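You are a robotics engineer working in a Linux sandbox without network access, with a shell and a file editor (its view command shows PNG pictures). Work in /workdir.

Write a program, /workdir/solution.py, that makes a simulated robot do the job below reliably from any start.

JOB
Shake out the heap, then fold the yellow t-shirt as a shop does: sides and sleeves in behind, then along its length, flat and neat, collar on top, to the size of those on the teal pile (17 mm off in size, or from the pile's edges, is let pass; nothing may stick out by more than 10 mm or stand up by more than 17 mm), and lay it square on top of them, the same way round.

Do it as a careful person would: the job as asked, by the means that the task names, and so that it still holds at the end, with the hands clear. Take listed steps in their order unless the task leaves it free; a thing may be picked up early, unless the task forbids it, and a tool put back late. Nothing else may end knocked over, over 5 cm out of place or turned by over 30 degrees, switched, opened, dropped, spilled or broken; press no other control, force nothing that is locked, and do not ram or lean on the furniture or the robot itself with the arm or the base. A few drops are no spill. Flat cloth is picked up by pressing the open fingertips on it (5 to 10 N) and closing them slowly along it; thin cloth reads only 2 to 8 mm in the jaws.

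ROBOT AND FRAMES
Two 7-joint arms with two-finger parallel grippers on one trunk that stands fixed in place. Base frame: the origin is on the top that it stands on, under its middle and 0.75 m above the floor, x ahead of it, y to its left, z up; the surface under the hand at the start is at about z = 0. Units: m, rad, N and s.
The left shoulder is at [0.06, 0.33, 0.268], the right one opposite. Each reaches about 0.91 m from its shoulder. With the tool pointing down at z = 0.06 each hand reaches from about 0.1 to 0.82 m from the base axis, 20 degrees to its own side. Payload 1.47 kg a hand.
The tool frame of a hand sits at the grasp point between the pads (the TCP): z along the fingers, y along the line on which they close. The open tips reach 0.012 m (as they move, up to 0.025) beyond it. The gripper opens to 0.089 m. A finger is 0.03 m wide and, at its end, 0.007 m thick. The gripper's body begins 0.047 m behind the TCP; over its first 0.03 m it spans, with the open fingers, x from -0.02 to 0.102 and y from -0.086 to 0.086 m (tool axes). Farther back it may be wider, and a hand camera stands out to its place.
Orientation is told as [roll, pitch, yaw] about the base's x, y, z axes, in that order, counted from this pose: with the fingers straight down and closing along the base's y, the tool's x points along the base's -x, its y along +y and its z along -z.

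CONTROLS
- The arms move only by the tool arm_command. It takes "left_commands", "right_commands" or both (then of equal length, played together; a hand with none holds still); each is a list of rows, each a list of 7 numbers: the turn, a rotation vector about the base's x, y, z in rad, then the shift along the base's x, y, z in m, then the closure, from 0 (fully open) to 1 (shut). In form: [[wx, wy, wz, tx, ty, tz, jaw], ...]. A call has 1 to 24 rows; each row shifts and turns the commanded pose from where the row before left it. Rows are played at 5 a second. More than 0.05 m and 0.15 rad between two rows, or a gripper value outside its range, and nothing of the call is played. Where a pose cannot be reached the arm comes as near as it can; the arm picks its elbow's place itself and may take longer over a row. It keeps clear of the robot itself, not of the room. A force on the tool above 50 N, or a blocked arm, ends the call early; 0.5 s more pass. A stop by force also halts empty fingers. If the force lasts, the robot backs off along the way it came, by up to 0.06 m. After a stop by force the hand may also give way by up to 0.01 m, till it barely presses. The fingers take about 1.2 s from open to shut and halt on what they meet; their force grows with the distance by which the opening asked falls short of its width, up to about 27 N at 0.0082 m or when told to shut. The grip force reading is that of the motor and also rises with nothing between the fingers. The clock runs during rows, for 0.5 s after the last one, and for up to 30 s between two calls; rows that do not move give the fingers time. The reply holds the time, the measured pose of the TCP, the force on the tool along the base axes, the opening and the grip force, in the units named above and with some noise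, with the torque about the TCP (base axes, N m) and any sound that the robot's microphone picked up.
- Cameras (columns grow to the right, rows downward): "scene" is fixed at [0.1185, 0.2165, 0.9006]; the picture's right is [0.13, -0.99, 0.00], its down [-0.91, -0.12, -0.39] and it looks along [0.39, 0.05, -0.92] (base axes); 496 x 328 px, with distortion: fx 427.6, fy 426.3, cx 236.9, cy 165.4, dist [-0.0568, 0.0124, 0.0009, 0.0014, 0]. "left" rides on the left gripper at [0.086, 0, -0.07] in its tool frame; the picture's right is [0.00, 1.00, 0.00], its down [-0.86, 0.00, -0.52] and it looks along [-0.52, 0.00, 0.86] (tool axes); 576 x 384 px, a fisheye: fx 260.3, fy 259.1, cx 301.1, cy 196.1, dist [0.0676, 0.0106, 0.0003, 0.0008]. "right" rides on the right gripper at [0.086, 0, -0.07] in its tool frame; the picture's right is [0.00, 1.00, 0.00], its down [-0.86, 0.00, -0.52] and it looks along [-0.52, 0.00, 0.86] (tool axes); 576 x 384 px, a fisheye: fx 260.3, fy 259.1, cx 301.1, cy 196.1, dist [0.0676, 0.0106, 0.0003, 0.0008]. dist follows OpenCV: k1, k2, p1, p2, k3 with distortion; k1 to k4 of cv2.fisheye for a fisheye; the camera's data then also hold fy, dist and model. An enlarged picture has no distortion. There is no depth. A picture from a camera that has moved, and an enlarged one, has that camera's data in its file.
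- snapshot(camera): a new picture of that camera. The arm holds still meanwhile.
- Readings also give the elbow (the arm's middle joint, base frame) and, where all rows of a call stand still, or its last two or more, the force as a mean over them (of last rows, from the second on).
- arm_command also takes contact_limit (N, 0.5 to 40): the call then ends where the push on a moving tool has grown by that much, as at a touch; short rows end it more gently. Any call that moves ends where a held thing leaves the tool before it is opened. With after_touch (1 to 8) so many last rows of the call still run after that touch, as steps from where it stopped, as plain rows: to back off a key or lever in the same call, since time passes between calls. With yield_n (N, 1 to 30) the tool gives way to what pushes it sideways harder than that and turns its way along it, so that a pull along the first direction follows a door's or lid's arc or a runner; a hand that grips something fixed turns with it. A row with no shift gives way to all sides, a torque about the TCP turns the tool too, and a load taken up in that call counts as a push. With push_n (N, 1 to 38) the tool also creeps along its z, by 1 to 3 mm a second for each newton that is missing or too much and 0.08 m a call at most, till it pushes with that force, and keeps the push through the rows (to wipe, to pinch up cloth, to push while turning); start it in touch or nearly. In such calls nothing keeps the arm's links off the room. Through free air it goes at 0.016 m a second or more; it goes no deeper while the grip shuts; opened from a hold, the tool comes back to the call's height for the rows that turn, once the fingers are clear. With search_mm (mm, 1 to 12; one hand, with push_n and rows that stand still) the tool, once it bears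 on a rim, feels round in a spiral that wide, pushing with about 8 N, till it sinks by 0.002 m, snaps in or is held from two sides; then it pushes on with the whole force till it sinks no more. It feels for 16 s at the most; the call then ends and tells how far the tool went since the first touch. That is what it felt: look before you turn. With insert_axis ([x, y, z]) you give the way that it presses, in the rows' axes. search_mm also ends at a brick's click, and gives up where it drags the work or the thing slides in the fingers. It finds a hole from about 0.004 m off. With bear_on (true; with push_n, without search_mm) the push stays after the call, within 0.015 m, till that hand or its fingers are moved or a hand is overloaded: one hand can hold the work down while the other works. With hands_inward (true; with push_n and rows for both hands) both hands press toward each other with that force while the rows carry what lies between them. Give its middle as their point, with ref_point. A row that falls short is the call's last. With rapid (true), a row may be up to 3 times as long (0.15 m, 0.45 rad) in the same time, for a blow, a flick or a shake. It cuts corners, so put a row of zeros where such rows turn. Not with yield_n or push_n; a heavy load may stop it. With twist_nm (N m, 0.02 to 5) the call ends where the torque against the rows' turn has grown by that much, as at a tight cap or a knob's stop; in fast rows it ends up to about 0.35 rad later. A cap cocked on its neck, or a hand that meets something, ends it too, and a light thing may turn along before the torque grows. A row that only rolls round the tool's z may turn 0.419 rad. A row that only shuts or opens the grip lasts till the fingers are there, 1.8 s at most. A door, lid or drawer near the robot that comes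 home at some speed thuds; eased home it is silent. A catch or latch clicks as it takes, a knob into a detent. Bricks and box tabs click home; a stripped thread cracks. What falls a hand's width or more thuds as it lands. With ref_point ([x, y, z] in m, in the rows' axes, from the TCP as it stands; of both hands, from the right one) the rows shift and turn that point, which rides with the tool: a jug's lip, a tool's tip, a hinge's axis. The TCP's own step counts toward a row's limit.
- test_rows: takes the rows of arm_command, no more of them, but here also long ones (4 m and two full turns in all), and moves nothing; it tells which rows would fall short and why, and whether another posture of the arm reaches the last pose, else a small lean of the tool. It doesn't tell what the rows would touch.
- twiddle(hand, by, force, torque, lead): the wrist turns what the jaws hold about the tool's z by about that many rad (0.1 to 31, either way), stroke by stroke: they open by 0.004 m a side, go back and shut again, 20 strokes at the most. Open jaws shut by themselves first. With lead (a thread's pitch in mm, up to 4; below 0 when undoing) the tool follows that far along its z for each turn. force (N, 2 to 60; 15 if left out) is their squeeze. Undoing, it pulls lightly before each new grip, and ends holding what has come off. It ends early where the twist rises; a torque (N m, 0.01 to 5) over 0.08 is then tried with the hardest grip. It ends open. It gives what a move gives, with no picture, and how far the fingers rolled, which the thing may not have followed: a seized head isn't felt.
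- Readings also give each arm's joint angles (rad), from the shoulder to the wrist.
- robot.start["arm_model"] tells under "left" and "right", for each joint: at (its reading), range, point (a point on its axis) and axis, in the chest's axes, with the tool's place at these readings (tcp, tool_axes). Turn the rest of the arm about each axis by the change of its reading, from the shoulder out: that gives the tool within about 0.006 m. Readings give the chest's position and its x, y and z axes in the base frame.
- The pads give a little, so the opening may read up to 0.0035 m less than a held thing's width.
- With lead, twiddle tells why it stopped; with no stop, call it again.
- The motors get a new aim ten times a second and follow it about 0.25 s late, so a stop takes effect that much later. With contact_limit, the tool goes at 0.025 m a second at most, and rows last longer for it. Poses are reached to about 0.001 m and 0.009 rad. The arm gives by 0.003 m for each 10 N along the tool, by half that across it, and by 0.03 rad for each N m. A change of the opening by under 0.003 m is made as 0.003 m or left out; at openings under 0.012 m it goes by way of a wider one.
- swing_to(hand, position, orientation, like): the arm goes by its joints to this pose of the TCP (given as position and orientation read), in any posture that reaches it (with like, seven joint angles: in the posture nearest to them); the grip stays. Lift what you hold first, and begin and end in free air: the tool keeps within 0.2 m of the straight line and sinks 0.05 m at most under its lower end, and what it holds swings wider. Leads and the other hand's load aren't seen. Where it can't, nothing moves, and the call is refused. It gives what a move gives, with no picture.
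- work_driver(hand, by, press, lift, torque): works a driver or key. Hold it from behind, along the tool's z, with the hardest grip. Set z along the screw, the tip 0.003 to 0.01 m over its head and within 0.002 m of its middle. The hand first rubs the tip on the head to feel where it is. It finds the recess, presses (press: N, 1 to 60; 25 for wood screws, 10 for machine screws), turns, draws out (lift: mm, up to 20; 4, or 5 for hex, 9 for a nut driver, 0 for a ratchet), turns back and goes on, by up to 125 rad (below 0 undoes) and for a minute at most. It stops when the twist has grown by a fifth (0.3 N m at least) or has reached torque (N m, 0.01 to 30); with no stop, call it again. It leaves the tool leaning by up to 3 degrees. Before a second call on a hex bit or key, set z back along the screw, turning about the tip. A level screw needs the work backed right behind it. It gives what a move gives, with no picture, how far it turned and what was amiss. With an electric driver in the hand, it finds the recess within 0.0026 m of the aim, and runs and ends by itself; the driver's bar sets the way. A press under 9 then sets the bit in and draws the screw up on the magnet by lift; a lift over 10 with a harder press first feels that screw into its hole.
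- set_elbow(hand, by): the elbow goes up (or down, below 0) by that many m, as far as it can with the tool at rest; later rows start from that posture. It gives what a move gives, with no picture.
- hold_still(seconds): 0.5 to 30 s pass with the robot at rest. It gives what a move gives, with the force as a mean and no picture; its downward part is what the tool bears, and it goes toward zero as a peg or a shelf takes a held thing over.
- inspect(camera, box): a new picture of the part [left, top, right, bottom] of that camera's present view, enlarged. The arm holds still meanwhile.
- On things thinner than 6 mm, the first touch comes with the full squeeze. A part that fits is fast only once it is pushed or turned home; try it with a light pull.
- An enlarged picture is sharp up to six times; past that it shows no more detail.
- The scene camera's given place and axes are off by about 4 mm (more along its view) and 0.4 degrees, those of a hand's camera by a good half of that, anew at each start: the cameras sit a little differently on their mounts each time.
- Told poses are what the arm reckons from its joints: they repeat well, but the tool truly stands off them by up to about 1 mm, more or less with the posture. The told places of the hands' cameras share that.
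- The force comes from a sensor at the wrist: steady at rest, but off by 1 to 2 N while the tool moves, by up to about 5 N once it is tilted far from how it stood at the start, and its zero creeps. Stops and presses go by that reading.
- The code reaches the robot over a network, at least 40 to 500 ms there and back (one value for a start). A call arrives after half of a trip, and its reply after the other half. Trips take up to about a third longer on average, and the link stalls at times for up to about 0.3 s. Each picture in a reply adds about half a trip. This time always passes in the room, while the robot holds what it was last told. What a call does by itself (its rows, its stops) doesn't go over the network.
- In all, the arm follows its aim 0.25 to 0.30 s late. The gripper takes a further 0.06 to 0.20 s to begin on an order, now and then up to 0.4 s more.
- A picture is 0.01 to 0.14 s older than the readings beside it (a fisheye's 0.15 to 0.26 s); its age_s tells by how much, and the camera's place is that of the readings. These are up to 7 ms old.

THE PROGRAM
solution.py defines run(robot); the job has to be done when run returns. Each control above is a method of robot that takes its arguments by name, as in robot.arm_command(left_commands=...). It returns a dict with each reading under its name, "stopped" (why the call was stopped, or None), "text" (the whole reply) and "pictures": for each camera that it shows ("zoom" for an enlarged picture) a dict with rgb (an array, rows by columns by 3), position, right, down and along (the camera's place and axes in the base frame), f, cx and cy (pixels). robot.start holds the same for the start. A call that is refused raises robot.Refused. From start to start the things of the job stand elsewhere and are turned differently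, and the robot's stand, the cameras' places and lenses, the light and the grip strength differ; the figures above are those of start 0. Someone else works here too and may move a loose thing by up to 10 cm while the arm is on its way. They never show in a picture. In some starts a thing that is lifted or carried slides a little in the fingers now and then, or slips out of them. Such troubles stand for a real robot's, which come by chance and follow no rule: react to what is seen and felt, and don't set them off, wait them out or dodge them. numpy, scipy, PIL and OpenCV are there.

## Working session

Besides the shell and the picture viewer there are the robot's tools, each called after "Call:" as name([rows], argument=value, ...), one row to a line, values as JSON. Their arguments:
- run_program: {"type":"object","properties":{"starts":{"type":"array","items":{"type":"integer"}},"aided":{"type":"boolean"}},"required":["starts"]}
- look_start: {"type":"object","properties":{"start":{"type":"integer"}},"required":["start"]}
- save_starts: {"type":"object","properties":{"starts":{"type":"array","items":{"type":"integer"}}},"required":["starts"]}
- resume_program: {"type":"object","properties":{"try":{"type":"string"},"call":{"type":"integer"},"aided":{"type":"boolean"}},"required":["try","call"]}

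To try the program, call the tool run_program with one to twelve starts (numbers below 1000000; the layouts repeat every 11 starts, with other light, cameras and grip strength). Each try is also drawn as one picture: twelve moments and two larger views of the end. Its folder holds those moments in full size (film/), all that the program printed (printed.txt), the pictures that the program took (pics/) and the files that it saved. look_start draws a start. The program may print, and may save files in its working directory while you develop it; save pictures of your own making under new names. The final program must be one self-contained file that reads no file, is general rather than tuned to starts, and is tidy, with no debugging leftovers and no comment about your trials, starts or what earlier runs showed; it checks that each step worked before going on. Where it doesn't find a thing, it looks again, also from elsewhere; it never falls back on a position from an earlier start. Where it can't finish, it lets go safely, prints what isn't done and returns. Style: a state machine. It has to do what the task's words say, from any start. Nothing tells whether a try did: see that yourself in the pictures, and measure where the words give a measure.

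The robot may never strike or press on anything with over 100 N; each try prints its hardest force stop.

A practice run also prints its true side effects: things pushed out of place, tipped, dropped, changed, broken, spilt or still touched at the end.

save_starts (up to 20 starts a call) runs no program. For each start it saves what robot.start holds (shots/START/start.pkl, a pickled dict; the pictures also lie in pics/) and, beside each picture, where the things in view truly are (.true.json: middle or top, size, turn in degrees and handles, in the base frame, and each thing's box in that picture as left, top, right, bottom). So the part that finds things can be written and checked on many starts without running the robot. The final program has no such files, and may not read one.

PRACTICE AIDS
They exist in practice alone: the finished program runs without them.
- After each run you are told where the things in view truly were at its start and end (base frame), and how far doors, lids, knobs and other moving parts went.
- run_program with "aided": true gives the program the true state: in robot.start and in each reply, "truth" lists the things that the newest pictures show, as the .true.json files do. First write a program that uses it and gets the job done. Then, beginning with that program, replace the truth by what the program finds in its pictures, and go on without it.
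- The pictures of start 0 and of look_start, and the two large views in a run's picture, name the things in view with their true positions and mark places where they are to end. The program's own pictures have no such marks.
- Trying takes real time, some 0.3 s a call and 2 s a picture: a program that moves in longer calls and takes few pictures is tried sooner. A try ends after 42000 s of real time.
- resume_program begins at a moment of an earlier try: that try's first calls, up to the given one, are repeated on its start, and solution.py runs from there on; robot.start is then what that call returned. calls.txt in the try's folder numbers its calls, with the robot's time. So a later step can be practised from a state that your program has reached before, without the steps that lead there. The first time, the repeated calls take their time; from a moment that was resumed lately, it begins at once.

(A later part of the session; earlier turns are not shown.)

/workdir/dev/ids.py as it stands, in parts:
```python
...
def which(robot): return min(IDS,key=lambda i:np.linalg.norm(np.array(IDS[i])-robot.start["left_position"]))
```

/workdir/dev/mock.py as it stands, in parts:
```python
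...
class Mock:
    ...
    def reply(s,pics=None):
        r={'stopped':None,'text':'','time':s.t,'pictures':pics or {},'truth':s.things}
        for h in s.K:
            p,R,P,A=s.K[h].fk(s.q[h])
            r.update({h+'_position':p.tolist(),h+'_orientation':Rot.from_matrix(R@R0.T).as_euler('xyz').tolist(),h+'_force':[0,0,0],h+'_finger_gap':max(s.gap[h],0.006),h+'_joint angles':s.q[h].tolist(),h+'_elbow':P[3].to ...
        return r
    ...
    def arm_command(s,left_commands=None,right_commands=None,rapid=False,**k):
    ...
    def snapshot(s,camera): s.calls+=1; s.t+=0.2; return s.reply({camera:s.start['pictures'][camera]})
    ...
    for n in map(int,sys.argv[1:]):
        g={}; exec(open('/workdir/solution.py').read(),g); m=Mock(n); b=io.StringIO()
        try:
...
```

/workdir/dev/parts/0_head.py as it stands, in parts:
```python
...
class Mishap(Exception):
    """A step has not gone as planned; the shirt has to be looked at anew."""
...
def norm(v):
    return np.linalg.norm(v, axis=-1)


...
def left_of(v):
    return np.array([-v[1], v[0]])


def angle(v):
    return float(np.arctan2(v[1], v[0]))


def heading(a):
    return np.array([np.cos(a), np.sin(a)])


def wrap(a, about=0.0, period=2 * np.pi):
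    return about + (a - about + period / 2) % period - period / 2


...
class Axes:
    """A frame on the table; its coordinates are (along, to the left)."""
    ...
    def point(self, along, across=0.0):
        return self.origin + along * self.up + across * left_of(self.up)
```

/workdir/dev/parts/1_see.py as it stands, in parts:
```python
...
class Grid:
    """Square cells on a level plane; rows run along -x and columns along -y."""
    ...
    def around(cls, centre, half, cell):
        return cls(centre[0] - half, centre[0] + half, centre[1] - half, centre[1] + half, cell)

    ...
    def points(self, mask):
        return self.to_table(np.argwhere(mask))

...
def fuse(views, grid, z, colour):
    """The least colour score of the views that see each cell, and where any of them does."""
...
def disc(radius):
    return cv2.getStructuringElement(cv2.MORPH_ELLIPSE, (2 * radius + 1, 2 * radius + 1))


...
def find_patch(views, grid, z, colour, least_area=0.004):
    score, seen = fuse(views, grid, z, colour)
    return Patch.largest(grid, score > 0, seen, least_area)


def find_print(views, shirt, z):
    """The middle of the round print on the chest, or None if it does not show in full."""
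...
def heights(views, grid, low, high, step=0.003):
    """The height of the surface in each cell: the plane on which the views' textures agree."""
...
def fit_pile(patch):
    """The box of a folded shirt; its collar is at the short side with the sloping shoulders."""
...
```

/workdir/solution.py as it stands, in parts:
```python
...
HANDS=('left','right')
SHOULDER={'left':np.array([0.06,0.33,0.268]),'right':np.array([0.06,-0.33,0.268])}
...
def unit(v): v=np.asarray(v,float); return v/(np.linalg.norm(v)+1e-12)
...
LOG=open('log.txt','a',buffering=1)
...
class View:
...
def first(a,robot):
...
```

```bash
cd /workdir/dev/parts; cat > 2_move.py <<'E'
# ---------------------------------------------------------------- hand poses
# A pose is a vector: the shut fingertips' x, y, z, the yaw, the lean of the fingers from straight
# down (x and y part, in rad) and the opening. At yaw 0 the jaws close along y.

XY, XYZ, Z, YAW, LEAN, TURNS, GAP = slice(2), slice(3), 2, 3, slice(4, 6), slice(3, 6), 6
DOWN = np.diag([-1.0, 1.0, -1.0])
# Balls round the gripper, its camera and the wrist: x, y, z from the fingertips, and the radius.
BALLS = np.array([[0, 0.068, -0.085, 0.02], [0, -0.068, -0.085, 0.02], [0.084, 0, -0.095, 0.022],
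                  [0, 0, -0.11, 0.042], [0, 0, -0.17, 0.045], [0, 0, -0.23, 0.045],
                  [0, 0, -0.29, 0.048]])


def pose(xy, z, yaw, lean=(0.0, 0.0), gap=0.0):
    return np.array([xy[0], xy[1], z, yaw, lean[0], lean[1], gap], float)


def alter(base, z=None, yaw=None, lean=None, gap=None, shift=(0, 0, 0)):
    new = base.copy()
    for index, value in ((Z, z), (YAW, yaw), (LEAN, lean), (GAP, gap)):
        if value is not None:
            new[index] = value
    new[XYZ] += shift
    return new


def frames(yaw, leans):
    """The tool's axes, as columns, for one lean or for many."""
    tilt = Rotation.from_rotvec(np.asarray(leans) @ [[0, -1, 0], [1, 0, 0]])
    return (tilt * Rotation.from_rotvec([0, 0, yaw])).as_matrix() @ DOWN


def frame(at):
    return frames(at[YAW], at[LEAN])


def tool_axes(reply, hand):
    return Rotation.from_euler('xyz', reply[hand + '_orientation']).as_matrix() @ DOWN


def azimuth(hand, xy):
    return angle(xy - SHOULDER[hand][XY])


def camera_pose(xy, z, yaw):
    """The pose that puts the hand's camera there, with its free sight centred straight down."""
    at = pose((0, 0), 0, yaw, -0.26 * heading(yaw), OPEN)
    return alter(at, shift=[*xy, z] - frame(at) @ [0.086, 0, -0.07 - TIP])


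def balls(hand, at, leans):
    """The middles and radii of the balls round the hand; the last one is the forearm's end."""
    axes = frames(at[YAW], leans)
    fingers = axes[:, :, 2]
    wrist = at[XYZ] - 0.272 * fingers
    home = SHOULDER[hand] - wrist
    home -= fingers * np.sum(home * fingers, 1)[:, None]
    forearm = wrist + 0.076 * home / (norm(home)[:, None] + 1e-9)
    middles = at[XYZ] + np.einsum('nij,kj->nki', axes, BALLS[:, :3])
    return np.concatenate([middles, forearm[:, None]], 1), np.r_[BALLS[:, 3], 0.05]


def strain(hand, at, leans, other=None):
    """For each lean, by how far the hand intrudes on the room or lies out of the arm's reach."""
    def outside(*parts):
        return np.hypot(*(np.maximum(part, 0) for part in parts))

    middles, radii = balls(hand, at, leans)
    x, y, z = np.moveaxis(middles, -1, 0)
    pole = np.array([-0.02, 0.0])
    room = [WALL - 0.012 - x, z - 0.008, outside(WALL - 0.24 - x, 0.58 - z) - 0.02,
            norm(middles[..., XY] - pole) - 0.035, outside(np.hypot(x, y) - 0.05, z - 0.09) - 0.01]
    room += [outside(norm(middles[..., XY] - s[XY]), z - 0.28) - 0.08 for s in SHOULDER.values()]
    if other is not None:
        others, sizes = balls(HANDS[hand == 'left'], other, other[None, LEAN])
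        room.append((norm(middles[:, :, None] - others[0]) - sizes).min(-1) - 0.015)
    arm, pole = middles[:, -1] - SHOULDER[hand], pole - SHOULDER[hand][XY]
    share = np.clip(arm[:, XY] @ pole / norm(arm[:, XY]) ** 2, 0, 1)
    excess = [(radii - np.min(room, 0)).max(1), norm(arm) - 0.625, 0.2 - norm(arm),
              0.085 - norm(pole - share[:, None] * arm[:, XY])]
    return np.maximum(excess, 0).sum(0)


def cleared(hand, at, axis=None, other=None, stiffness=3.0):
    """The pose, leaned as little as clears the room; a lean across the axis costs more."""
    bearing = azimuth(hand, at[XY] - 0.2 * frame(at)[XY, 2])
    at = alter(at, yaw=np.clip(at[YAW], bearing - 5.8, bearing - 0.45))
    if strain(hand, at, at[None, LEAN], other)[0] == 0:
        return at
    axis = heading(bearing) if axis is None else axis
    best = np.zeros(2)
    for step, count in ((0.12, 11), (0.025, 5)):
        tries = best + step * (np.argwhere(np.ones((2 * count + 1,) * 2)) - count)
        leans = at[LEAN] + tries @ [axis, left_of(axis)]
        cost = (200 * strain(hand, at, leans, other) + tries ** 2 @ [1, stiffness]
                + 10 * (norm(leans) > 1.5))
        best, lean = tries[cost.argmin()], leans[cost.argmin()]
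    return alter(at, lean=lean)


def both_cleared(poses, axis, stiffness):
    left = cleared('left', poses['left'], axis, None, stiffness)
    right = cleared('right', poses['right'], axis, left, stiffness)
    return {'left': cleared('left', left, axis, right, stiffness), 'right': right}


# ---------------------------------------------------------------- the arms

class Arms:
    """Moves both hands along straight legs between poses, and pinches cloth with them."""
    LEAST_HOLD = 0.001

    def __init__(self, robot):
        self.robot, self.reply = robot, robot.start
        self.at = {}
        for hand, sign in SIDES:
            near = sign * self.reply[hand + '_joint angles'][6] - np.pi
            near += azimuth(hand, np.array(self.reply[hand + '_position'][:2]))
            self.at[hand] = self.measured(hand, pose((0, 0), 0, near, gap=self.gap(hand)))

    def gap(self, hand):
        return self.reply[hand + '_finger_gap']

    def measured(self, hand, like):
        axes = tool_axes(self.reply, hand)
        tip = self.reply[hand + '_position'] + TIP * axes[:, 2]
        lean = unit(axes[XY, 2]) * np.arccos(np.clip(-axes[2, 2], -1, 1))
        yaw = -angle(frames(0, lean).T @ axes[:, 0])
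        return pose(tip, tip[Z], wrap(yaw, like[YAW]), lean, like[GAP])

    def view(self, camera):
        self.reply = self.robot.snapshot(camera=camera)
        return View(self.reply, camera)

    def _track(self, legs, stride, turn):
        """Poses of both hands, one pair a row; a leg may ask for a least number of 'rows'."""
        track = [self.at]
        for leg in legs:
            start = track[-1]
            change = {hand: leg.get(hand, start[hand]) - start[hand] for hand in HANDS}
            rows = max(max((norm(d[XYZ]) + TIP * norm(d[LEAN])) / stride,
                           max(norm(d[TURNS]), abs(d[YAW]) + 0.5 * norm(d[LEAN])) / turn)
                       for d in change.values())
            rows = int(np.ceil(max(rows, leg.get('rows', 1))))
            track += [{hand: start[hand] + change[hand] * row / rows for hand in HANDS}
                      for row in range(1, rows + 1)]
        return track[1:]

    def _play(self, track, hands, options):
        commands = {}
        for hand in hands:
            poses = [self.at[hand]] + [row[hand] for row in track]
            axes = [frame(at) for at in poses]
            tcp = [at[XYZ] - TIP * r[:, 2] for at, r in zip(poses, axes)]
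            commands[hand + '_commands'] = [
                np.r_[Rotation.from_matrix(axes[k] @ axes[k - 1].T).as_rotvec(), tcp[k] - tcp[k - 1],
                      np.clip(1 - poses[k][GAP] / OPEN, 0, 1)].tolist() for k in range(1, len(poses))]
        try:
            self.reply = self.robot.arm_command(**commands, **options)
        except self.robot.Refused as refusal:
            raise Mishap(f'a move was refused: {refusal}') from None

    def move(self, *legs, stride=0.045, contact_limit=None):
        """Follow the legs. With a contact limit, end at a touch and tell whether there was one."""
        rapid = stride > 0.045
        options = {'rapid': True} if rapid else {}
        if contact_limit:
            options['contact_limit'] = contact_limit
        hands = [hand for hand in HANDS if any(hand in leg for leg in legs)]
        todo = self._track(legs, stride, 0.33 if rapid else 0.135)
        for row in todo:
            for hand in hands:
                at = row[hand]
                if at[Z] > 0.02 and strain(hand, at, at[None, LEAN])[0] > 0.008:
                    row[hand] = cleared(hand, at)
        setbacks = 0
        while todo:
            todo = self._track(todo, *((0.14, 0.42) if rapid else (0.0485, 0.145)))
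            part, todo = todo[:24], todo[24:]
            self._play(part, hands, options)
            now = {hand: self.measured(hand, part[-1][hand]) for hand in HANDS}
            misses = [max(norm((row[h] - now[h])[XYZ]) + 0.1 * norm((row[h] - now[h])[TURNS])
                          for h in hands) for row in part]
            stopped = self.reply['stopped']
            if not stopped and misses[-1] < 0.014:
                self.at = part[-1]
                continue
            self.at = {**self.at, **{hand: now[hand] for hand in hands}}
            if stopped and contact_limit and 'left the tool' not in stopped:
                return True
            setbacks += 1
            if stopped or setbacks > 3:
                raise Mishap(stopped or 'an arm cannot reach its way')
            todo = part[min(int(np.argmin(misses)) + 1, len(part) - 1):] + todo
        return False

    def travel(self, poses, stride=0.09):
        """Go through free air, rising clear of the cloth first."""
        risen = {hand: alter(at, z=max(at[Z], 0.11)) for hand, at in self.at.items()}
        self.move(risen, poses, stride=stride)

    def pinch(self, grips):
        """Set the open fingertips on the cloth and shut them along it."""
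        def closing(at, row, share):
            # The fingers swing forward as they shut, so the hand rises to keep the press even.
            spread = at[GAP] * min(1.0, share + 0.2) / 2 - 0.009
            rise = 0.008 * norm(at[LEAN]) - 0.055 + np.sqrt(0.055 ** 2 - spread ** 2)
            return alter(at, yaw=at[YAW] + 0.01 * (row % 2), gap=share * at[GAP], shift=(0, 0, rise))

        shares = (1, 1, 0.8, 0.6, 0.4, 0.2, 0, 0, 0)
        legs = [{hand: closing(at, row, share) for hand, at in grips.items()}
                for row, share in enumerate(shares)]
        self.move({hand: alter(at, shift=(0, 0, 0.025)) for hand, at in grips.items()},
                  {**legs[0], 'rows': 2}, *legs[1:])
        if any(self.gap(hand) < self.LEAST_HOLD for hand in grips):
            raise Mishap('a pinch has missed the cloth')

    def release(self):
        """Open a little and draw the fingers back along themselves."""
        opened = {hand: alter(at, gap=max(at[GAP], 0.025)) for hand, at in self.at.items()}
        legs = [{hand: alter(at, yaw=at[YAW] + 0.01 * (row % 2)) for hand, at in opened.items()}
                for row in range(1, 5)]
        back = {hand: alter(at, shift=[0, 0, 0.01] - 0.05 * frame(at)[:, 2])
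                for hand, at in opened.items()}
        self.move(*legs, {**back, 'rows': 3})


class Hold:
    """Cloth that both hands have pinched, carried by the line between them."""

    def __init__(self, arms, grips, depth=0.0, stiffness=3.0):
        self.arms, self.grips, self.depth, self.stiffness = arms, grips, depth, stiffness
        across = grips['left'][XY] - grips['right'][XY]
        self.half = norm(across) / 2
        self.start = Axes(grips['right'][XY] + across / 2, -left_of(unit(across)))

    def at(self, axes, along, z, lean=0.0, slant=0.0):
        """A leg to the line lying across the axes, with the fingers leaning along them."""
        turn = wrap(angle(axes.up) - angle(self.start.up))
        poses = {hand: pose(axes.point(along, sign * self.half), z + sign * slant,
                            self.grips[hand][YAW] + turn, lean * axes.up) for hand, sign in SIDES}
        poses = both_cleared(poses, axes.up, self.stiffness)
        return {hand: alter(at, shift=self.depth * frame(at)[:, 2]) for hand, at in poses.items()}

    def lifted(self, by=0.04):
        return {hand: alter(at, gap=0, shift=(0, 0, by)) for hand, at in self.grips.items()}

    def carry(self, *legs, stride=0.045):
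        self.arms.move(*legs, stride=stride)
        if any(self.arms.gap(hand) < Arms.LEAST_HOLD / 2 for hand in HANDS):
            raise Mishap('the cloth has slipped out of a hand')

    def tauten(self, most, ease):
        """Part the hands until the cloth pulls, and ease it again."""
        at = self.arms.at
        across = np.r_[unit(at['left'][XY] - at['right'][XY]), 0]
        self.arms.move({hand: alter(at[hand], shift=sign * most * across) for hand, sign in SIDES},
                       contact_limit=3.0)
        self.half += sum(sign * (self.arms.at[hand] - at[hand])[XYZ] @ across
                         for hand, sign in SIDES) / 2 - ease


E
cat > 3_job.py <<'E'
# ---------------------------------------------------------------- the steps

PRESS_Z = 0.0005   # fingertips at this height press on flat cloth with 5 to 10 N
PARKED = {'left': (0.33, 0.40), 'right': (0.33, -0.42)}
# Where the shirt lies after each step: the line that the hands let go of.
SHAKEN = Axes(np.array([0.62, -0.27]), heading(0.0))
SPREAD = Axes(np.array([0.245, -0.29]), heading(0.2))
STRIP = Axes(np.array([0.385, -0.11]), heading(-0.52))
PACKET = Axes(np.array([0.40, -0.22]), heading(0.4))
T = dict(a_top=0.090, a_hem=0.085, w_top=0.185, w_hem=0.165, over=0.005, gap3=0.045, ease3=0.006,
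         panel=0.229, gap4=0.064, taut4=0.002, mode4=0, gap5=0.06, in5=0.035, edge=0.016)


def crosswise(axes, half, z, gap):
    """Grips on both sides of the axes' origin whose jaws close along the axes."""
    yaw = wrap(angle(axes.up)) - 1.5 * np.pi
    grips = {hand: pose(axes.point(0, sign * half), z, yaw, gap=gap) for hand, sign in SIDES}
    return both_cleared(grips, left_of(axes.up), 100)


def tip_grips(left, right):
    """Grips just inside two opposite tips of a heap."""
    across = unit(left - right)
    left, right = left - 0.012 * across, right + 0.012 * across
    jaws = heading(angle(across) + 0.25)
    lean = 0.4 * left_of(jaws) * np.sign(left_of(jaws) @ (right - SHOULDER['right'][XY]))
    return {'left': cleared('left', pose(left, PRESS_Z, angle(across) - np.pi, gap=0.042),
                            across, None, 100),
            'right': cleared('right', pose(right, PRESS_Z, angle(jaws) - 1.5 * np.pi, lean, 0.05),
                             left_of(jaws), None, 100)}


def shake_out(hold):
    """Stretch the heap between the hands, shake it and lay it down moving away from the robot."""
    start = hold.start
    halfway = Axes((start.origin + [0.38, 0.0]) / 2, heading(angle(start.up) / 2))
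    aloft = Axes(np.array([0.37, np.clip(start.origin[1], -0.2, 0.03)]), SHAKEN.up)
    hold.half = max(hold.half - 0.02, 0.09)
    hold.carry(hold.at(start, 0, 0.1, 0.1), hold.at(halfway, 0, 0.26, 0.2),
               {**hold.at(aloft, 0, 0.39, 0.3), 'rows': 3})
    hold.tauten(0.29 - hold.half, 0.008)
    hold.carry(hold.at(aloft, 0, 0.39, 0.3), hold.at(SHAKEN, -0.29, 0.41, 0.2))
    hold.carry(*(hold.at(SHAKEN, -0.29 + sway, 0.41, 0.2) for sway in (0.03, -0.03, 0.03, -0.03)),
               stride=0.07)
    hold.carry(*(hold.at(SHAKEN, *leg) for leg in (
        (-0.32, 0.34, 0.1), (-0.27, 0.29, 0.15), (-0.12, 0.12, 0.2), (-0.01, 0.025, 0.25),
        (0.0, 0.012, 0.3))))


def lay_flat(hold):
    """Hang the shirt by its hem and lay it down, collar first, moving towards the robot."""
    hold.carry(hold.lifted(), hold.at(SPREAD, 0.22, 0.25, 0.6), hold.at(SPREAD, 0.33, 0.42, 1.15),
               hold.at(SPREAD, 0.39, 0.445, 1.35), {**hold.at(SPREAD, 0.4, 0.445, 1.35), 'rows': 3})
    hold.carry(*(hold.at(SPREAD, *leg) for leg in (
        (0.385, 0.41, 1.3), (0.33, 0.35, 1.1), (0.2, 0.215, 0.7), (0.06, 0.07, 0.4),
        (0.015, 0.022, 0.3), (0.0, 0.009, 0.3))))


def fold_sides(hold, top_width, hem_width):
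    """Hang the shirt by one fold line; lay the far side down, then the front back over it."""
    reach = (top_width + hem_width) / 2 + 0.005
    slant, turn = (top_width - hem_width) / 2, reach - T['over']
    hold.carry(hold.lifted(), hold.at(STRIP, 0.02, 0.2, 0.2), hold.at(STRIP, 0, 0.37, 0.4),
               {**hold.at(STRIP, 0, 0.38, 0.4), 'rows': 2})
    hold.tauten(0.025, T['ease3'])
    legs = [hold.at(STRIP, 2 * reach - z, z, 0.3) for z in (0.355, 0.27)]
    legs.append(hold.at(STRIP, 2 * reach - turn, turn, 0.3, slant))
    for hand, sign in SIDES:
        for leg, share in zip(legs, (2, 2, 1)):
            leg[hand][XY] += sign * share * slant * STRIP.up
    hold.carry(*legs, hold.at(STRIP, 0.15, turn - 0.02, 0.35, slant), hold.at(STRIP, 0.08, 0.1, 0.5),
               hold.at(STRIP, 0.02, 0.045, 0.6), hold.at(STRIP, 0, 0.012 + 0.82 * hold.depth, 0.6))


def fold_length(hold):
    """Hang the strip by its middle and lay it down, fold last, moving towards the robot."""
    start = hold.start
    hold.half += T['taut4']
    if T['mode4'] == 0:
        hold.carry(hold.at(start, 0, 0.04), hold.at(start, 0.08, 0.13, 0.2),
                   hold.at(start, 0.14, 0.235, 0.6), {**hold.at(PACKET, 0.23, 0.25, 0.8), 'rows': 3})
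        hold.carry(hold.at(PACKET, 0.215, 0.22, 0.7), hold.at(PACKET, 0.12, 0.13, 0.5),
                   hold.at(PACKET, 0.04, 0.055, 0.5), hold.at(PACKET, 0, 0.014 + 0.9 * hold.depth, 0.5))
    else:
        hold.carry(hold.at(start, 0, 0.04), hold.at(start, 0.08, 0.11, 0.2), hold.at(start, 0.16, 0.17, 0.3))
        hold.carry(hold.at(start, 0.06, 0.17, 0.3), hold.at(start, -0.03, 0.14, 0.4),
                   hold.at(start, -0.09, 0.06, 0.5), hold.at(start, -0.12, 0.014 + 0.9 * hold.depth, 0.5))


def place(hold, goal, top):
    """Hang the packet by its collar end and lay it, fold first, on a surface at this height."""
    start = hold.start
    hold.carry(hold.at(start, 0, 0.05), hold.at(start, -0.08, 0.14, 0.2),
               hold.at(start, -0.16, 0.23, 0.3), {**hold.at(goal, -0.2, top + 0.228), 'rows': 3})
    hold.carry(hold.at(goal, -0.19, top + 0.203), hold.at(goal, -0.1, top + 0.118, -0.1),
               hold.at(goal, -0.03, top + 0.048, -0.3),
               hold.at(goal, 0, top + 0.016 + 0.9 * hold.depth, -0.45))


E
cat > 4_run.py <<'E'
# ---------------------------------------------------------------- the state machine

@dataclass
class Sight:
    """The shirt as last seen."""
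    views: list
    shirt: Patch
    chest: np.ndarray


class Job:
    def __init__(self, robot):
        self.arms = Arms(robot)
        self.sight = None
        self.pile = None
        self.pile_top = 0.0
        self.doubted = None

    # ------------------------------------------------------------ looking

    def take_views(self, hand, spots, z, yaw):
        other = HANDS[hand == 'left']
        parked = cleared(other, pose(PARKED[other], 0.2, self.arms.at[other][YAW], gap=0.04))
        views = []
        for spot in spots:
            self.arms.travel({hand: cleared(hand, camera_pose(spot, z, yaw)), other: parked})
            views.append(self.arms.view(hand))
        return views

    def views_wide(self, y):
        return self.take_views('right', [(0.37, y + k) for k in (0.15, 0, -0.15)], 0.43, -1.5 * np.pi)

    def views_close(self, axes, span, base=0.0):
        spots = [axes.point(k * span) for k in (-1, 0, 1)]
        return self.take_views('left', spots, base + 0.305, angle(axes.up) - 1.5 * np.pi)

    def behold(self, views, z):
        shirt = find_patch(views, Grid(*TABLE), z, yellowness)
        self.sight = shirt and Sight(views, shirt, find_print(views, shirt, z))
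        return self.sight

    def measure_pile(self, near):
        views = self.views_close(near, 0.06, 0.04)
        grid = Grid.around(near.origin, 0.22, 0.0015)
        patch = find_patch(views, grid, 0.03, tealness, 0.02)
        inner = Grid.around(patch.centre, 0.06, 0.0015)
        self.pile_top = float(np.median(heights(views, inner, 0.0, 0.12)))
        self.pile = fit_pile(find_patch(views, grid, self.pile_top - 0.01, tealness, 0.02))

    # ------------------------------------------------------------ taking hold

    def has_moved(self, grips):
        """Whether the cloth round the hovering hands differs from the last sight of it."""
        shirt = self.sight.shirt
        if self.doubted is not None and norm(shirt.centre - self.doubted) < 0.005:
            return False
        outer, inner = cv2.dilate(shirt.mask, disc(7)) > 0, cv2.erode(shirt.mask, disc(7)) > 0
        for hand, at in grips.items():
            score, seen = fuse([self.arms.view(hand)], shirt.grid, at[Z] + 0.004, yellowness)
            wrong = shirt.grid.points(seen & np.where(score > 0, ~outer, inner))
            if np.sum(norm(wrong - at[XY]) < 0.045) * shirt.grid.cell ** 2 > 0.0004:
                self.doubted = shirt.centre
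                return True
        return False

    def take(self, grips, **hold):
        self.arms.travel({hand: alter(at, shift=(0, 0, 0.11)) for hand, at in grips.items()}, 0.08)
        if self.has_moved(grips):
            raise Mishap('the shirt has been moved')
        self.sight = None
        self.arms.pinch(grips)
        return Hold(self.arms, grips, **hold)

    def do_shake(self, left, right):
        shake_out(self.take(tip_grips(left, right)))
        self.arms.release()

    def do_flat(self, left, right):
        up = -left_of(unit(left - right))
        hem = Axes((left + right) / 2 + 0.013 * up, up)
        lay_flat(self.take(crosswise(hem, norm(left - right) / 2 - 0.018, PRESS_Z, 0.042)))
        self.arms.release()

    def do_sides(self, shoulder, hem):
        line = unit(shoulder - hem)
        grips = {'left': pose(shoulder - 0.017 * line, PRESS_Z, angle(line) - 2 * np.pi, gap=T['gap3']),
                 'right': pose(hem + 0.014 * line, PRESS_Z, angle(line) - np.pi, gap=T['gap3'])}
        hold = self.take(both_cleared(grips, line, 100), depth=T['gap3'] / 2 - 0.004)
        fold_sides(hold, T['w_top'], T['w_hem'])
        self.arms.release()

    def do_length(self, fold, width):
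        grips = crosswise(fold, width / 2 - T['edge'], PRESS_Z + 0.003, T['gap4'])
        fold_length(self.take(grips, depth=T['gap4'] / 2 - 0.004, stiffness=1.5))
        self.arms.release()

    def do_place(self, line, width, goal):
        grips = crosswise(line, width / 2 - 0.018, PRESS_Z + 0.004, T['gap5'])
        place(self.take(grips, depth=T['gap5'] / 2 - 0.004, stiffness=1.5), goal, self.pile_top)
        self.arms.release()


E
cd /workdir; cat > dev/hooks.py <<'E'
# ---- dev hooks
import time,re
T0=time.time(); LOG=open('log.txt','a',buffering=1)
def log(*x): print(*x,file=LOG)
class Spy:
    def __init__(s,r): s.r=r; s.start=r.start; s.Refused=r.Refused; s.n=0; s.truth=None; s.tag=''
    def __getattr__(s,k):
        def f(**kw):
            L=getattr(s.r,k)(**kw); s.n+=1
            for t in L.get('truth',[]) or []:
                if t['name'].startswith('yellow'): s.truth=t
            if k in('snapshot','inspect'): log('[%4.0fs t=%.1f #%d] %s'%(time.time()-T0,L['time'],s.n,s.tag),k,kw['camera'],L[kw['camera']+'_finger_gap'] if kw['camera'] in HANDS else '')
            else:
                log('[%4.0fs t=%.1f #%d] %s'%(time.time()-T0,L['time'],s.n,s.tag),k,max([len(v) for v in kw.values() if isinstance(v,list)] or [0]),*['%s %s f%s g%.4f'%(h[0],np.round(L[h+'_position'],3).tolist(),L[h+'_force'],L[h+'_finger_gap']) for h in HANDS],'q',np.round(L['left_joint angles'],2).tolist(),np.round(L['right_joint angles'],2).tolist())
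                x=[l for l in L['text'].split('\n') if not re.match(r'(time|left_|right_|chest|truth)',l)]
                if any(w in ' '.join(x) for w in('short','stopp','reach','thud')): log('   TEXT',' '.join(x)[:420])
            return L
        return f
def tr(spy,tag):
    t=spy.truth
    if t: log('  TRUTH',tag,t['own_corners'],'neck',t['neck'],'top',t['top_z'],'open',t['lies_open'])
E
cat > dev/dry.py <<'E'
def run(robot):
    spy=Spy(robot); j=Job(spy); a=j.arms; Arms.LEAST_HOLD=-1; Job.has_moved=lambda s,g:False; j.pile_top=0.042
    Arms.view=lambda s,c:None
    Hold.tauten=lambda h,most,ease: setattr(h,'half',0.243 if most>0.1 else h.half)
    P=[t for t in robot.start['truth'] if t['name'].startswith('folded')][0]; pile=Axes(np.array(P['centre'][:2]),heading(np.radians(P['yaw']+90)))
    t=[t for t in robot.start['truth'] if t['name'].startswith('yellow')][0]; c2,c3=[np.array(c[:2]) for c in t['own_corners'][2:]]; u=unit(c3-c2)
    i=which(robot); T['mode4']=i%2; A=np.array
    def shake():
        G=tip_grips(c3+0.027*u,c2-0.014*u); G={h:alter(g,z=0.13) for h,g in G.items()}; a.travel(G); h=Hold(a,G); at=h.at; h.at=lambda x,s,z,*k:at(x,s,max(z,0.17) if x is h.start else z,*k); shake_out(h); a.release()
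    a.move({h:alter(at,z=0.24,shift=(-0.02,0,0)) for h,at in a.at.items()})
    S=Axes(STRIP.point(0.093),left_of(STRIP.up)); K=Axes(PACKET.point(0.115),PACKET.up) if T['mode4']==0 else Axes(S.point(-0.01),S.up)
    for tag,f in [('heap',lambda:j.views_close(Axes(A(t['centre'][:2]),heading(0)),0.07)),('shake',shake),('wide',lambda:j.views_wide(-0.28)),('flat',lambda:j.do_flat(A([0.36,-0.14]),A([0.37,-0.45]))),
        ('wide',lambda:j.views_wide(-0.26)),('sides',lambda:j.do_sides(SPREAD.point(0.40,0.09),SPREAD.point(-0.01,0.085))),('strip',lambda:j.views_close(S,0.13)),('length',lambda:j.do_length(Axes(S.point(-0.01),S.up),0.18)),
        ('pile',lambda:j.views_close(pile,0.06,0.04)),('packet',lambda:j.views_close(K,0.06)),('place',lambda:j.do_place(Axes(K.point(0.08),K.up),0.19,Axes(pile.point(0.08),pile.up))),('end',lambda:j.views_close(pile,0.06,0.04))]:
        spy.tag=tag
        try: f()
        except Mishap as m: print('MISHAP',tag,spy.n,str(m)[:80]); a.release()
    print('t',a.reply['time'])
E
cat > dev/mk.sh <<'E'
#!/bin/sh
# mk.sh tail... : parts + hooks + ids + tails -> solution.py
cd /workdir; cat dev/parts/*.py dev/hooks.py dev/ids.py "$@" > solution.py; python3 -m py_compile solution.py; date
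E
cat dev/ids.py | cut -c1-300; sed -i "s/g={}; exec/g={'__name__':'__main__'}; exec/; s/for l in b.getvalue().split('\\\\n') if 'MOCK' in l/for l in b.getvalue().split('\\\\n') if 'MOCK' in l or 'MISHAP' in l/" dev/mock.py; dev/mk.sh dev/dry.py; python3 dev/mock.py 0 6 2>&1 | tail -12 | cut -c1-700
```

```text
IDS={0: [0.3505, 0.4932, 0.2934], 1: [0.4157, 0.487, 0.2769], 2: [0.3742, 0.4045, 0.3288], 3: [0.3468, 0.4429, 0.3423], 4: [0.3546, 0.46, 0.3719], 5: [0.379, 0.5167, 0.3238], 6: [0.3435, 0.4812, 0.3349], 7: [0.3231, 0.4735, 0.372], 8: [0.3927, 0.4073, 0.2711], 9: [0.371, 0.5222, 0.3367], 10: [0.4078
def which(robot): return min(IDS,key=lambda i:np.linalg.norm(np.array(IDS[i])-robot.start["left_position"]))
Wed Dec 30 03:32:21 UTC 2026
start 0 t=111 calls 48
32 arms cam/axis 0.001; |
start 6 t=111 calls 48
32 arms cam/axis 0.001; | 43 arms cam/axis 0.005; |
```

Call:
run_program(starts=[0,1,2,4,6,10], aided=true)

```text
start 0: the program crashed; ended at 124 s after 50 calls; force stops 0; side effects: none; picture: runs/010_start0/film.png
truly, at the start (base frame, m): yellow t-shirt middle [0.442, 0.291, 0.032], its own corners (two of the hem, then the upper outer ends) [[0.461, 0.368, 0.001], [0.447, 0.297, 0.001], [0.333, 0.273, 0.001], [0.532, 0.321, 0.001]], the middle of its top edge [0.396, 0.218, 0.005], 21% lying open; folded teal t-shirt middle [0.214, 0.06, 0.031], turned -91.0 degrees; folded teal t-shirt middle [0.218, 0.058, 0.01], turned -91.0 degrees
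truly, at the end (base frame, m): yellow t-shirt middle [0.442, 0.291, 0.032], its own corners (two of the hem, then the upper outer ends) [[0.461, 0.368, 0.001], [0.447, 0.297, 0.001], [0.333, 0.273, 0.001], [0.532, 0.321, 0.001]], the middle of its top edge [0.396, 0.218, 0.005], 21% lying open; folded teal t-shirt middle [0.214, 0.06, 0.031], turned -91.0 degrees; folded teal t-shirt middle [0.218, 0.058, 0.01], turned -91.0 degrees
MISHAP place 46 an arm cannot reach its way
Traceback (most recent call last):
  File "solution.py", line 872, in run
    try: f()
         ~^^
  File "solution.py", line 870, in <lambda>
    ('pile',lambda:j.views_close(pile,0.06,0.04)),('packet',lambda:j.views_close(K,0.06)),('place',lambda:j.do_place(Axes(K.point(0.08),K.up),0.19,Axes(pile.point(0.08),pile.up))),('end',lambda:j.views_close(pile,0.06,0.04))]:
                                                                                                          ~~~~~~~~~~^^^^^^^^^^^^^^^^^^^^^^^^^^^^^^^^^^^^^^^^^^^^^^^^^^^^^^^^^^^^^^
  File "solution.py", line 830, in do_place
    place(self.take(grips, depth=T['gap5'] / 2 - 0.004, stiffness=1.5), goal, self.pile_top)
    ~~~~~^^^^^^^^^^^^^^^^^^^^^^^^^^^^^^^^^^^^^^^^^^^^^^^^^^^^^^^^^^^^^^^^^^^^^^^^^^^^^^^^^^^
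  File "solution.py", line 725, in place
    hold.carry(hold.at(start, 0, 0.05), hold.at(start, -0.08, 0.14, 0.2),
    ~~~~~~~~~~^^^^^^^^^^^^^^^^^^^^^^^^^^^^^^^^^^^^^^^^^^^^^^^^^^^^^^^^^^^
  File "solution.py", line 619, in carry
    self.arms.move(*legs, stride=stride)
    ~~~~~~~~~~~~~~^^^^^^^^^^^^^^^^^^^^^^
  File "solution.py", line 563, in move
    raise Mishap(stopped or 'an arm cannot reach its way')
<run_path>.Mishap: an arm cannot reach its way

During handling of the above exception, another exception occurred:

Traceback (most recent call last):
  File "solution.py", line 873, in run
    except Mishap as m: print('MISHAP',tag,spy.n,str(m)[:80]); a.release()
                                                               ~~~~~~~~~^^
  File "solution.py", line 595, in release
    self.move(*legs, {**back, 'rows': 3})
    ~~~~~~~~~^^^^^^^^^^^^^^^^^^^^^^^^^^^^
  File "solution.py", line 563, in move
    raise Mishap(stopped or 'an arm cannot reach its way')
<run_path>.Mishap: an arm cannot reach its way

start 1: the program crashed; ended at 112 s after 40 calls; force stops 0; side effects: none; picture: runs/010_start1/film.png
truly, at the start (base frame, m): yellow t-shirt middle [0.497, 0.276, 0.032], its own corners (two of the hem, then the upper outer ends) [[0.49, 0.355, 0.001], [0.501, 0.283, 0.001], [0.4, 0.224, 0.001], [0.573, 0.334, 0.001]], the middle of its top edge [0.477, 0.192, 0.005], 21% lying open; folded teal t-shirt middle [0.2, 0.134, 0.031], turned -78.0 degrees; folded teal t-shirt middle [0.206, 0.139, 0.01], turned -78.0 degrees
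truly, at the end (base frame, m): yellow t-shirt middle [0.497, 0.276, 0.032], its own corners (two of the hem, then the upper outer ends) [[0.49, 0.355, 0.001], [0.501, 0.283, 0.001], [0.4, 0.224, 0.001], [0.573, 0.334, 0.001]], the middle of its top edge [0.477, 0.192, 0.005], 21% lying open; folded teal t-shirt middle [0.2, 0.134, 0.031], turned -78.0 degrees; folded teal t-shirt middle [0.206, 0.139, 0.01], turned -78.0 degrees
MISHAP strip 30 an arm cannot reach its way
MISHAP length 36 an arm cannot reach its way
Traceback (most recent call last):
  File "solution.py", line 872, in run
    try: f()
         ~^^
  File "solution.py", line 869, in <lambda>
    ('wide',lambda:j.views_wide(-0.26)),('sides',lambda:j.do_sides(SPREAD.point(0.40,0.09),SPREAD.point(-0.01,0.085))),('strip',lambda:j.views_close(S,0.13)),('length',lambda:j.do_length(Axes(S.point(-0.01),S.up),0.18)),
                                                                                                                                                                               ~~~~~~~~~~~^^^^^^^^^^^^^^^^^^^^^^^^^^^^^^^^
  File "solution.py", line 825, in do_length
    fold_length(self.take(grips, depth=T['gap4'] / 2 - 0.004, stiffness=1.5))
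                ~~~~~~~~~^^^^^^^^^^^^^^^^^^^^^^^^^^^^^^^^^^^^^^^^^^^^^^^^^^^
  File "solution.py", line 798, in take
    self.arms.travel({hand: alter(at, shift=(0, 0, 0.11)) for hand, at in grips.items()}, 0.08)
    ~~~~~~~~~~~~~~~~^^^^^^^^^^^^^^^^^^^^^^^^^^^^^^^^^^^^^^^^^^^^^^^^^^^^^^^^^^^^^^^^^^^^^^^^^^^
  File "solution.py", line 570, in travel
    self.move(risen, poses, stride=stride)
    ~~~~~~~~~^^^^^^^^^^^^^^^^^^^^^^^^^^^^^
  File "solution.py", line 563, in move
    raise Mishap(stopped or 'an arm cannot reach its way')
<run_path>.Mishap: an arm cannot reach its way

During handling of the above exception, another exception occurred:

Traceback (most recent call last):
  File "solution.py", line 873, in run
    except Mishap as m: print('MISHAP',tag,spy.n,str(m)[:80]); a.release()
                                                               ~~~~~~~~~^^
  File "solution.py", line 595, in release
    self.move(*legs, {**back, 'rows': 3})
    ~~~~~~~~~^^^^^^^^^^^^^^^^^^^^^^^^^^^^
  File "solution.py", line 563, in move
    raise Mishap(stopped or 'an arm cannot reach its way')
<run_path>.Mishap: an arm cannot reach its way

start 2: the program crashed; ended at 68 s after 29 calls; force stops 0; side effects: none; picture: runs/010_start2/film.png
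truly, at the start (base frame, m): yellow t-shirt middle [0.495, 0.302, 0.032], its own corners (two of the hem, then the upper outer ends) [[0.503, 0.381, 0.001], [0.499, 0.308, 0.001], [0.389, 0.269, 0.001], [0.579, 0.343, 0.001]], the middle of its top edge [0.459, 0.223, 0.005], 21% lying open; folded teal t-shirt middle [0.206, 0.067, 0.031], turned -76.0 degrees; folded teal t-shirt middle [0.212, 0.071, 0.01], turned -76.0 degrees
truly, at the end (base frame, m): yellow t-shirt middle [0.495, 0.302, 0.032], its own corners (two of the hem, then the upper outer ends) [[0.503, 0.381, 0.001], [0.499, 0.308, 0.001], [0.389, 0.269, 0.001], [0.579, 0.343, 0.001]], the middle of its top edge [0.459, 0.223, 0.005], 21% lying open; folded teal t-shirt middle [0.206, 0.067, 0.031], turned -76.0 degrees; folded teal t-shirt middle [0.212, 0.071, 0.01], turned -76.0 degrees
MISHAP sides 25 an arm cannot reach its way
Traceback (most recent call last):
  File "solution.py", line 872, in run
    try: f()
         ~^^
  File "solution.py", line 869, in <lambda>
    ('wide',lambda:j.views_wide(-0.26)),('sides',lambda:j.do_sides(SPREAD.point(0.40,0.09),SPREAD.point(-0.01,0.085))),('strip',lambda:j.views_close(S,0.13)),('length',lambda:j.do_length(Axes(S.point(-0.01),S.up),0.18)),
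                                                        ~~~~~~~~~~^^^^^^^^^^^^^^^^^^^^^^^^^^^^^^^^^^^^^^^^^^^^^^^^^^^
  File "solution.py", line 819, in do_sides
    hold = self.take(both_cleared(grips, line, 100), depth=T['gap3'] / 2 - 0.004)
  File "solution.py", line 798, in take
    self.arms.travel({hand: alter(at, shift=(0, 0, 0.11)) for hand, at in grips.items()}, 0.08)
    ~~~~~~~~~~~~~~~~^^^^^^^^^^^^^^^^^^^^^^^^^^^^^^^^^^^^^^^^^^^^^^^^^^^^^^^^^^^^^^^^^^^^^^^^^^^
  File "solution.py", line 570, in travel
    self.move(risen, poses, stride=stride)
    ~~~~~~~~~^^^^^^^^^^^^^^^^^^^^^^^^^^^^^
  File "solution.py", line 563, in move
    raise Mishap(stopped or 'an arm cannot reach its way')
<run_path>.Mishap: an arm cannot reach its way

During handling of the above exception, another exception occurred:

Traceback (most recent call last):
  File "solution.py", line 873, in run
    except Mishap as m: print('MISHAP',tag,spy.n,str(m)[:80]); a.release()
                                                               ~~~~~~~~~^^
  File "solution.py", line 595, in release
    self.move(*legs, {**back, 'rows': 3})
    ~~~~~~~~~^^^^^^^^^^^^^^^^^^^^^^^^^^^^
  File "solution.py", line 563, in move
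    raise Mishap(stopped or 'an arm cannot reach its way')
<run_path>.Mishap: an arm cannot reach its way

start 4: the program crashed; ended at 133 s after 50 calls; force stops 0; side effects: none; picture: runs/010_start4/film.png
truly, at the start (base frame, m): yellow t-shirt middle [0.501, 0.291, 0.032], its own corners (two of the hem, then the upper outer ends) [[0.516, 0.369, 0.001], [0.506, 0.296, 0.001], [0.394, 0.267, 0.001], [0.589, 0.325, 0.001]], the middle of its top edge [0.459, 0.215, 0.005], 21% lying open; folded teal t-shirt middle [0.235, 0.075, 0.031], turned -57.0 degrees; folded teal t-shirt middle [0.238, 0.073, 0.01], turned -57.0 degrees
truly, at the end (base frame, m): yellow t-shirt middle [0.501, 0.291, 0.032], its own corners (two of the hem, then the upper outer ends) [[0.516, 0.369, 0.001], [0.506, 0.296, 0.001], [0.394, 0.267, 0.001], [0.589, 0.325, 0.001]], the middle of its top edge [0.459, 0.215, 0.005], 21% lying open; folded teal t-shirt middle [0.235, 0.075, 0.031], turned -57.0 degrees; folded teal t-shirt middle [0.238, 0.073, 0.01], turned -57.0 degrees
MISHAP place 46 an arm cannot reach its way
Traceback (most recent call last):
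  File "solution.py", line 872, in run
    try: f()
         ~^^
  File "solution.py", line 870, in <lambda>
    ('pile',lambda:j.views_close(pile,0.06,0.04)),('packet',lambda:j.views_close(K,0.06)),('place',lambda:j.do_place(Axes(K.point(0.08),K.up),0.19,Axes(pile.point(0.08),pile.up))),('end',lambda:j.views_close(pile,0.06,0.04))]:
                                                                                                          ~~~~~~~~~~^^^^^^^^^^^^^^^^^^^^^^^^^^^^^^^^^^^^^^^^^^^^^^^^^^^^^^^^^^^^^^
  File "solution.py", line 830, in do_place
    place(self.take(grips, depth=T['gap5'] / 2 - 0.004, stiffness=1.5), goal, self.pile_top)
    ~~~~~^^^^^^^^^^^^^^^^^^^^^^^^^^^^^^^^^^^^^^^^^^^^^^^^^^^^^^^^^^^^^^^^^^^^^^^^^^^^^^^^^^^
  File "solution.py", line 725, in place
    hold.carry(hold.at(start, 0, 0.05), hold.at(start, -0.08, 0.14, 0.2),
    ~~~~~~~~~~^^^^^^^^^^^^^^^^^^^^^^^^^^^^^^^^^^^^^^^^^^^^^^^^^^^^^^^^^^^
  File "solution.py", line 619, in carry
    self.arms.move(*legs, stride=stride)
    ~~~~~~~~~~~~~~^^^^^^^^^^^^^^^^^^^^^^
  File "solution.py", line 563, in move
    raise Mishap(stopped or 'an arm cannot reach its way')
<run_path>.Mishap: an arm cannot reach its way

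During handling of the above exception, another exception occurred:

Traceback (most recent call last):
  File "solution.py", line 873, in run
    except Mishap as m: print('MISHAP',tag,spy.n,str(m)[:80]); a.release()
                                                               ~~~~~~~~~^^
  File "solution.py", line 595, in release
    self.move(*legs, {**back, 'rows': 3})
    ~~~~~~~~~^^^^^^^^^^^^^^^^^^^^^^^^^^^^
  File "solution.py", line 563, in move
    raise Mishap(stopped or 'an arm cannot reach its way')
<run_path>.Mishap: an arm cannot reach its way

start 6: the program crashed; ended at 60 s after 22 calls; force stops 0; side effects: none; picture: runs/010_start6/film.png
truly, at the start (base frame, m): yellow t-shirt middle [0.441, 0.341, 0.032], its own corners (two of the hem, then the upper outer ends) [[0.449, 0.419, 0.001], [0.445, 0.347, 0.001], [0.335, 0.308, 0.001], [0.525, 0.382, 0.001]], the middle of its top edge [0.405, 0.261, 0.005], 21% lying open; folded teal t-shirt middle [0.199, 0.102, 0.031], turned -101.0 degrees; folded teal t-shirt middle [0.203, 0.093, 0.01], turned -101.0 degrees; cookie stamp block middle [0.575, 0.07, 0.632], turned -90.0 degrees; letter tray middle [0.575, 0.34, 0.614], turned -90.0 degrees; letter v tile middle [0.525, 0.242, 0.626], turned -90.0 degrees
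truly, at the end (base frame, m): yellow t-shirt middle [0.441, 0.341, 0.032], its own corners (two of the hem, then the upper outer ends) [[0.449, 0.419, 0.001], [0.445, 0.347, 0.001], [0.335, 0.308, 0.001], [0.525, 0.382, 0.001]], the middle of its top edge [0.405, 0.261, 0.005], 21% lying open; folded teal t-shirt middle [0.199, 0.102, 0.031], turned -101.0 degrees; folded teal t-shirt middle [0.203, 0.093, 0.01], turned -101.0 degrees
MISHAP flat 21 an arm cannot reach its way
Traceback (most recent call last):
  File "solution.py", line 872, in run
    try: f()
         ~^^
  File "solution.py", line 868, in <lambda>
    for tag,f in [('heap',lambda:j.views_close(Axes(A(t['centre'][:2]),heading(0)),0.07)),('shake',shake),('wide',lambda:j.views_wide(-0.28)),('flat',lambda:j.do_flat(A([0.36,-0.14]),A([0.37,-0.45]))),
                                                                                                                                                             ~~~~~~~~~^^^^^^^^^^^^^^^^^^^^^^^^^^^^^^^^^
  File "solution.py", line 813, in do_flat
    self.arms.release()
    ~~~~~~~~~~~~~~~~~^^
  File "solution.py", line 595, in release
    self.move(*legs, {**back, 'rows': 3})
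    ~~~~~~~~~^^^^^^^^^^^^^^^^^^^^^^^^^^^^
  File "solution.py", line 563, in move
    raise Mishap(stopped or 'an arm cannot reach its way')
<run_path>.Mishap: an arm cannot reach its way

During handling of the above exception, another exception occurred:

Traceback (most recent call last):
  File "solution.py", line 873, in run
    except Mishap as m: print('MISHAP',tag,spy.n,str(m)[:80]); a.release()
                                                               ~~~~~~~~~^^
  File "solution.py", line 595, in release
    self.move(*legs, {**back, 'rows': 3})
    ~~~~~~~~~^^^^^^^^^^^^^^^^^^^^^^^^^^^^
  File "solution.py", line 563, in move
    raise Mishap(stopped or 'an arm cannot reach its way')
<run_path>.Mishap: stopped in row 5 (left hand): the arm was blocked (arm near the other arm); the commanded pose is now the measured one

start 10: the program crashed; ended at 122 s after 50 calls; force stops 0; side effects: none; picture: runs/010_start10/film.png
truly, at the start (base frame, m): yellow t-shirt middle [0.51, 0.271, 0.032], its own corners (two of the hem, then the upper outer ends) [[0.51, 0.35, 0.001], [0.514, 0.277, 0.001], [0.409, 0.226, 0.001], [0.59, 0.321, 0.001]], the middle of its top edge [0.483, 0.188, 0.005], 21% lying open; folded teal t-shirt middle [0.258, 0.041, 0.031], turned -121.0 degrees; folded teal t-shirt middle [0.258, 0.042, 0.01], turned -121.0 degrees
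truly, at the end (base frame, m): yellow t-shirt middle [0.51, 0.271, 0.032], its own corners (two of the hem, then the upper outer ends) [[0.51, 0.35, 0.001], [0.514, 0.277, 0.001], [0.409, 0.226, 0.001], [0.59, 0.321, 0.001]], the middle of its top edge [0.483, 0.188, 0.005], 21% lying open; folded teal t-shirt middle [0.258, 0.041, 0.031], turned -121.0 degrees; folded teal t-shirt middle [0.258, 0.042, 0.01], turned -121.0 degrees
MISHAP place 46 an arm cannot reach its way
Traceback (most recent call last):
  File "solution.py", line 872, in run
    try: f()
         ~^^
  File "solution.py", line 870, in <lambda>
    ('pile',lambda:j.views_close(pile,0.06,0.04)),('packet',lambda:j.views_close(K,0.06)),('place',lambda:j.do_place(Axes(K.point(0.08),K.up),0.19,Axes(pile.point(0.08),pile.up))),('end',lambda:j.views_close(pile,0.06,0.04))]:
                                                                                                          ~~~~~~~~~~^^^^^^^^^^^^^^^^^^^^^^^^^^^^^^^^^^^^^^^^^^^^^^^^^^^^^^^^^^^^^^
  File "solution.py", line 830, in do_place
    place(self.take(grips, depth=T['gap5'] / 2 - 0.004, stiffness=1.5), goal, self.pile_top)
    ~~~~~^^^^^^^^^^^^^^^^^^^^^^^^^^^^^^^^^^^^^^^^^^^^^^^^^^^^^^^^^^^^^^^^^^^^^^^^^^^^^^^^^^^
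  File "solution.py", line 725, in place
    hold.carry(hold.at(start, 0, 0.05), hold.at(start, -0.08, 0.14, 0.2),
    ~~~~~~~~~~^^^^^^^^^^^^^^^^^^^^^^^^^^^^^^^^^^^^^^^^^^^^^^^^^^^^^^^^^^^
  File "solution.py", line 619, in carry
    self.arms.move(*legs, stride=stride)
    ~~~~~~~~~~~~~~^^^^^^^^^^^^^^^^^^^^^^
  File "solution.py", line 563, in move
    raise Mishap(stopped or 'an arm cannot reach its way')
<run_path>.Mishap: an arm cannot reach its way

During handling of the above exception, another exception occurred:

Traceback (most recent call last):
  File "solution.py", line 873, in run
    except Mishap as m: print('MISHAP',tag,spy.n,str(m)[:80]); a.release()
                                                               ~~~~~~~~~^^
  File "solution.py", line 595, in release
    self.move(*legs, {**back, 'rows': 3})
    ~~~~~~~~~^^^^^^^^^^^^^^^^^^^^^^^^^^^^
  File "solution.py", line 563, in move
    raise Mishap(stopped or 'an arm cannot reach its way')
<run_path>.Mishap: an arm cannot reach its way
```

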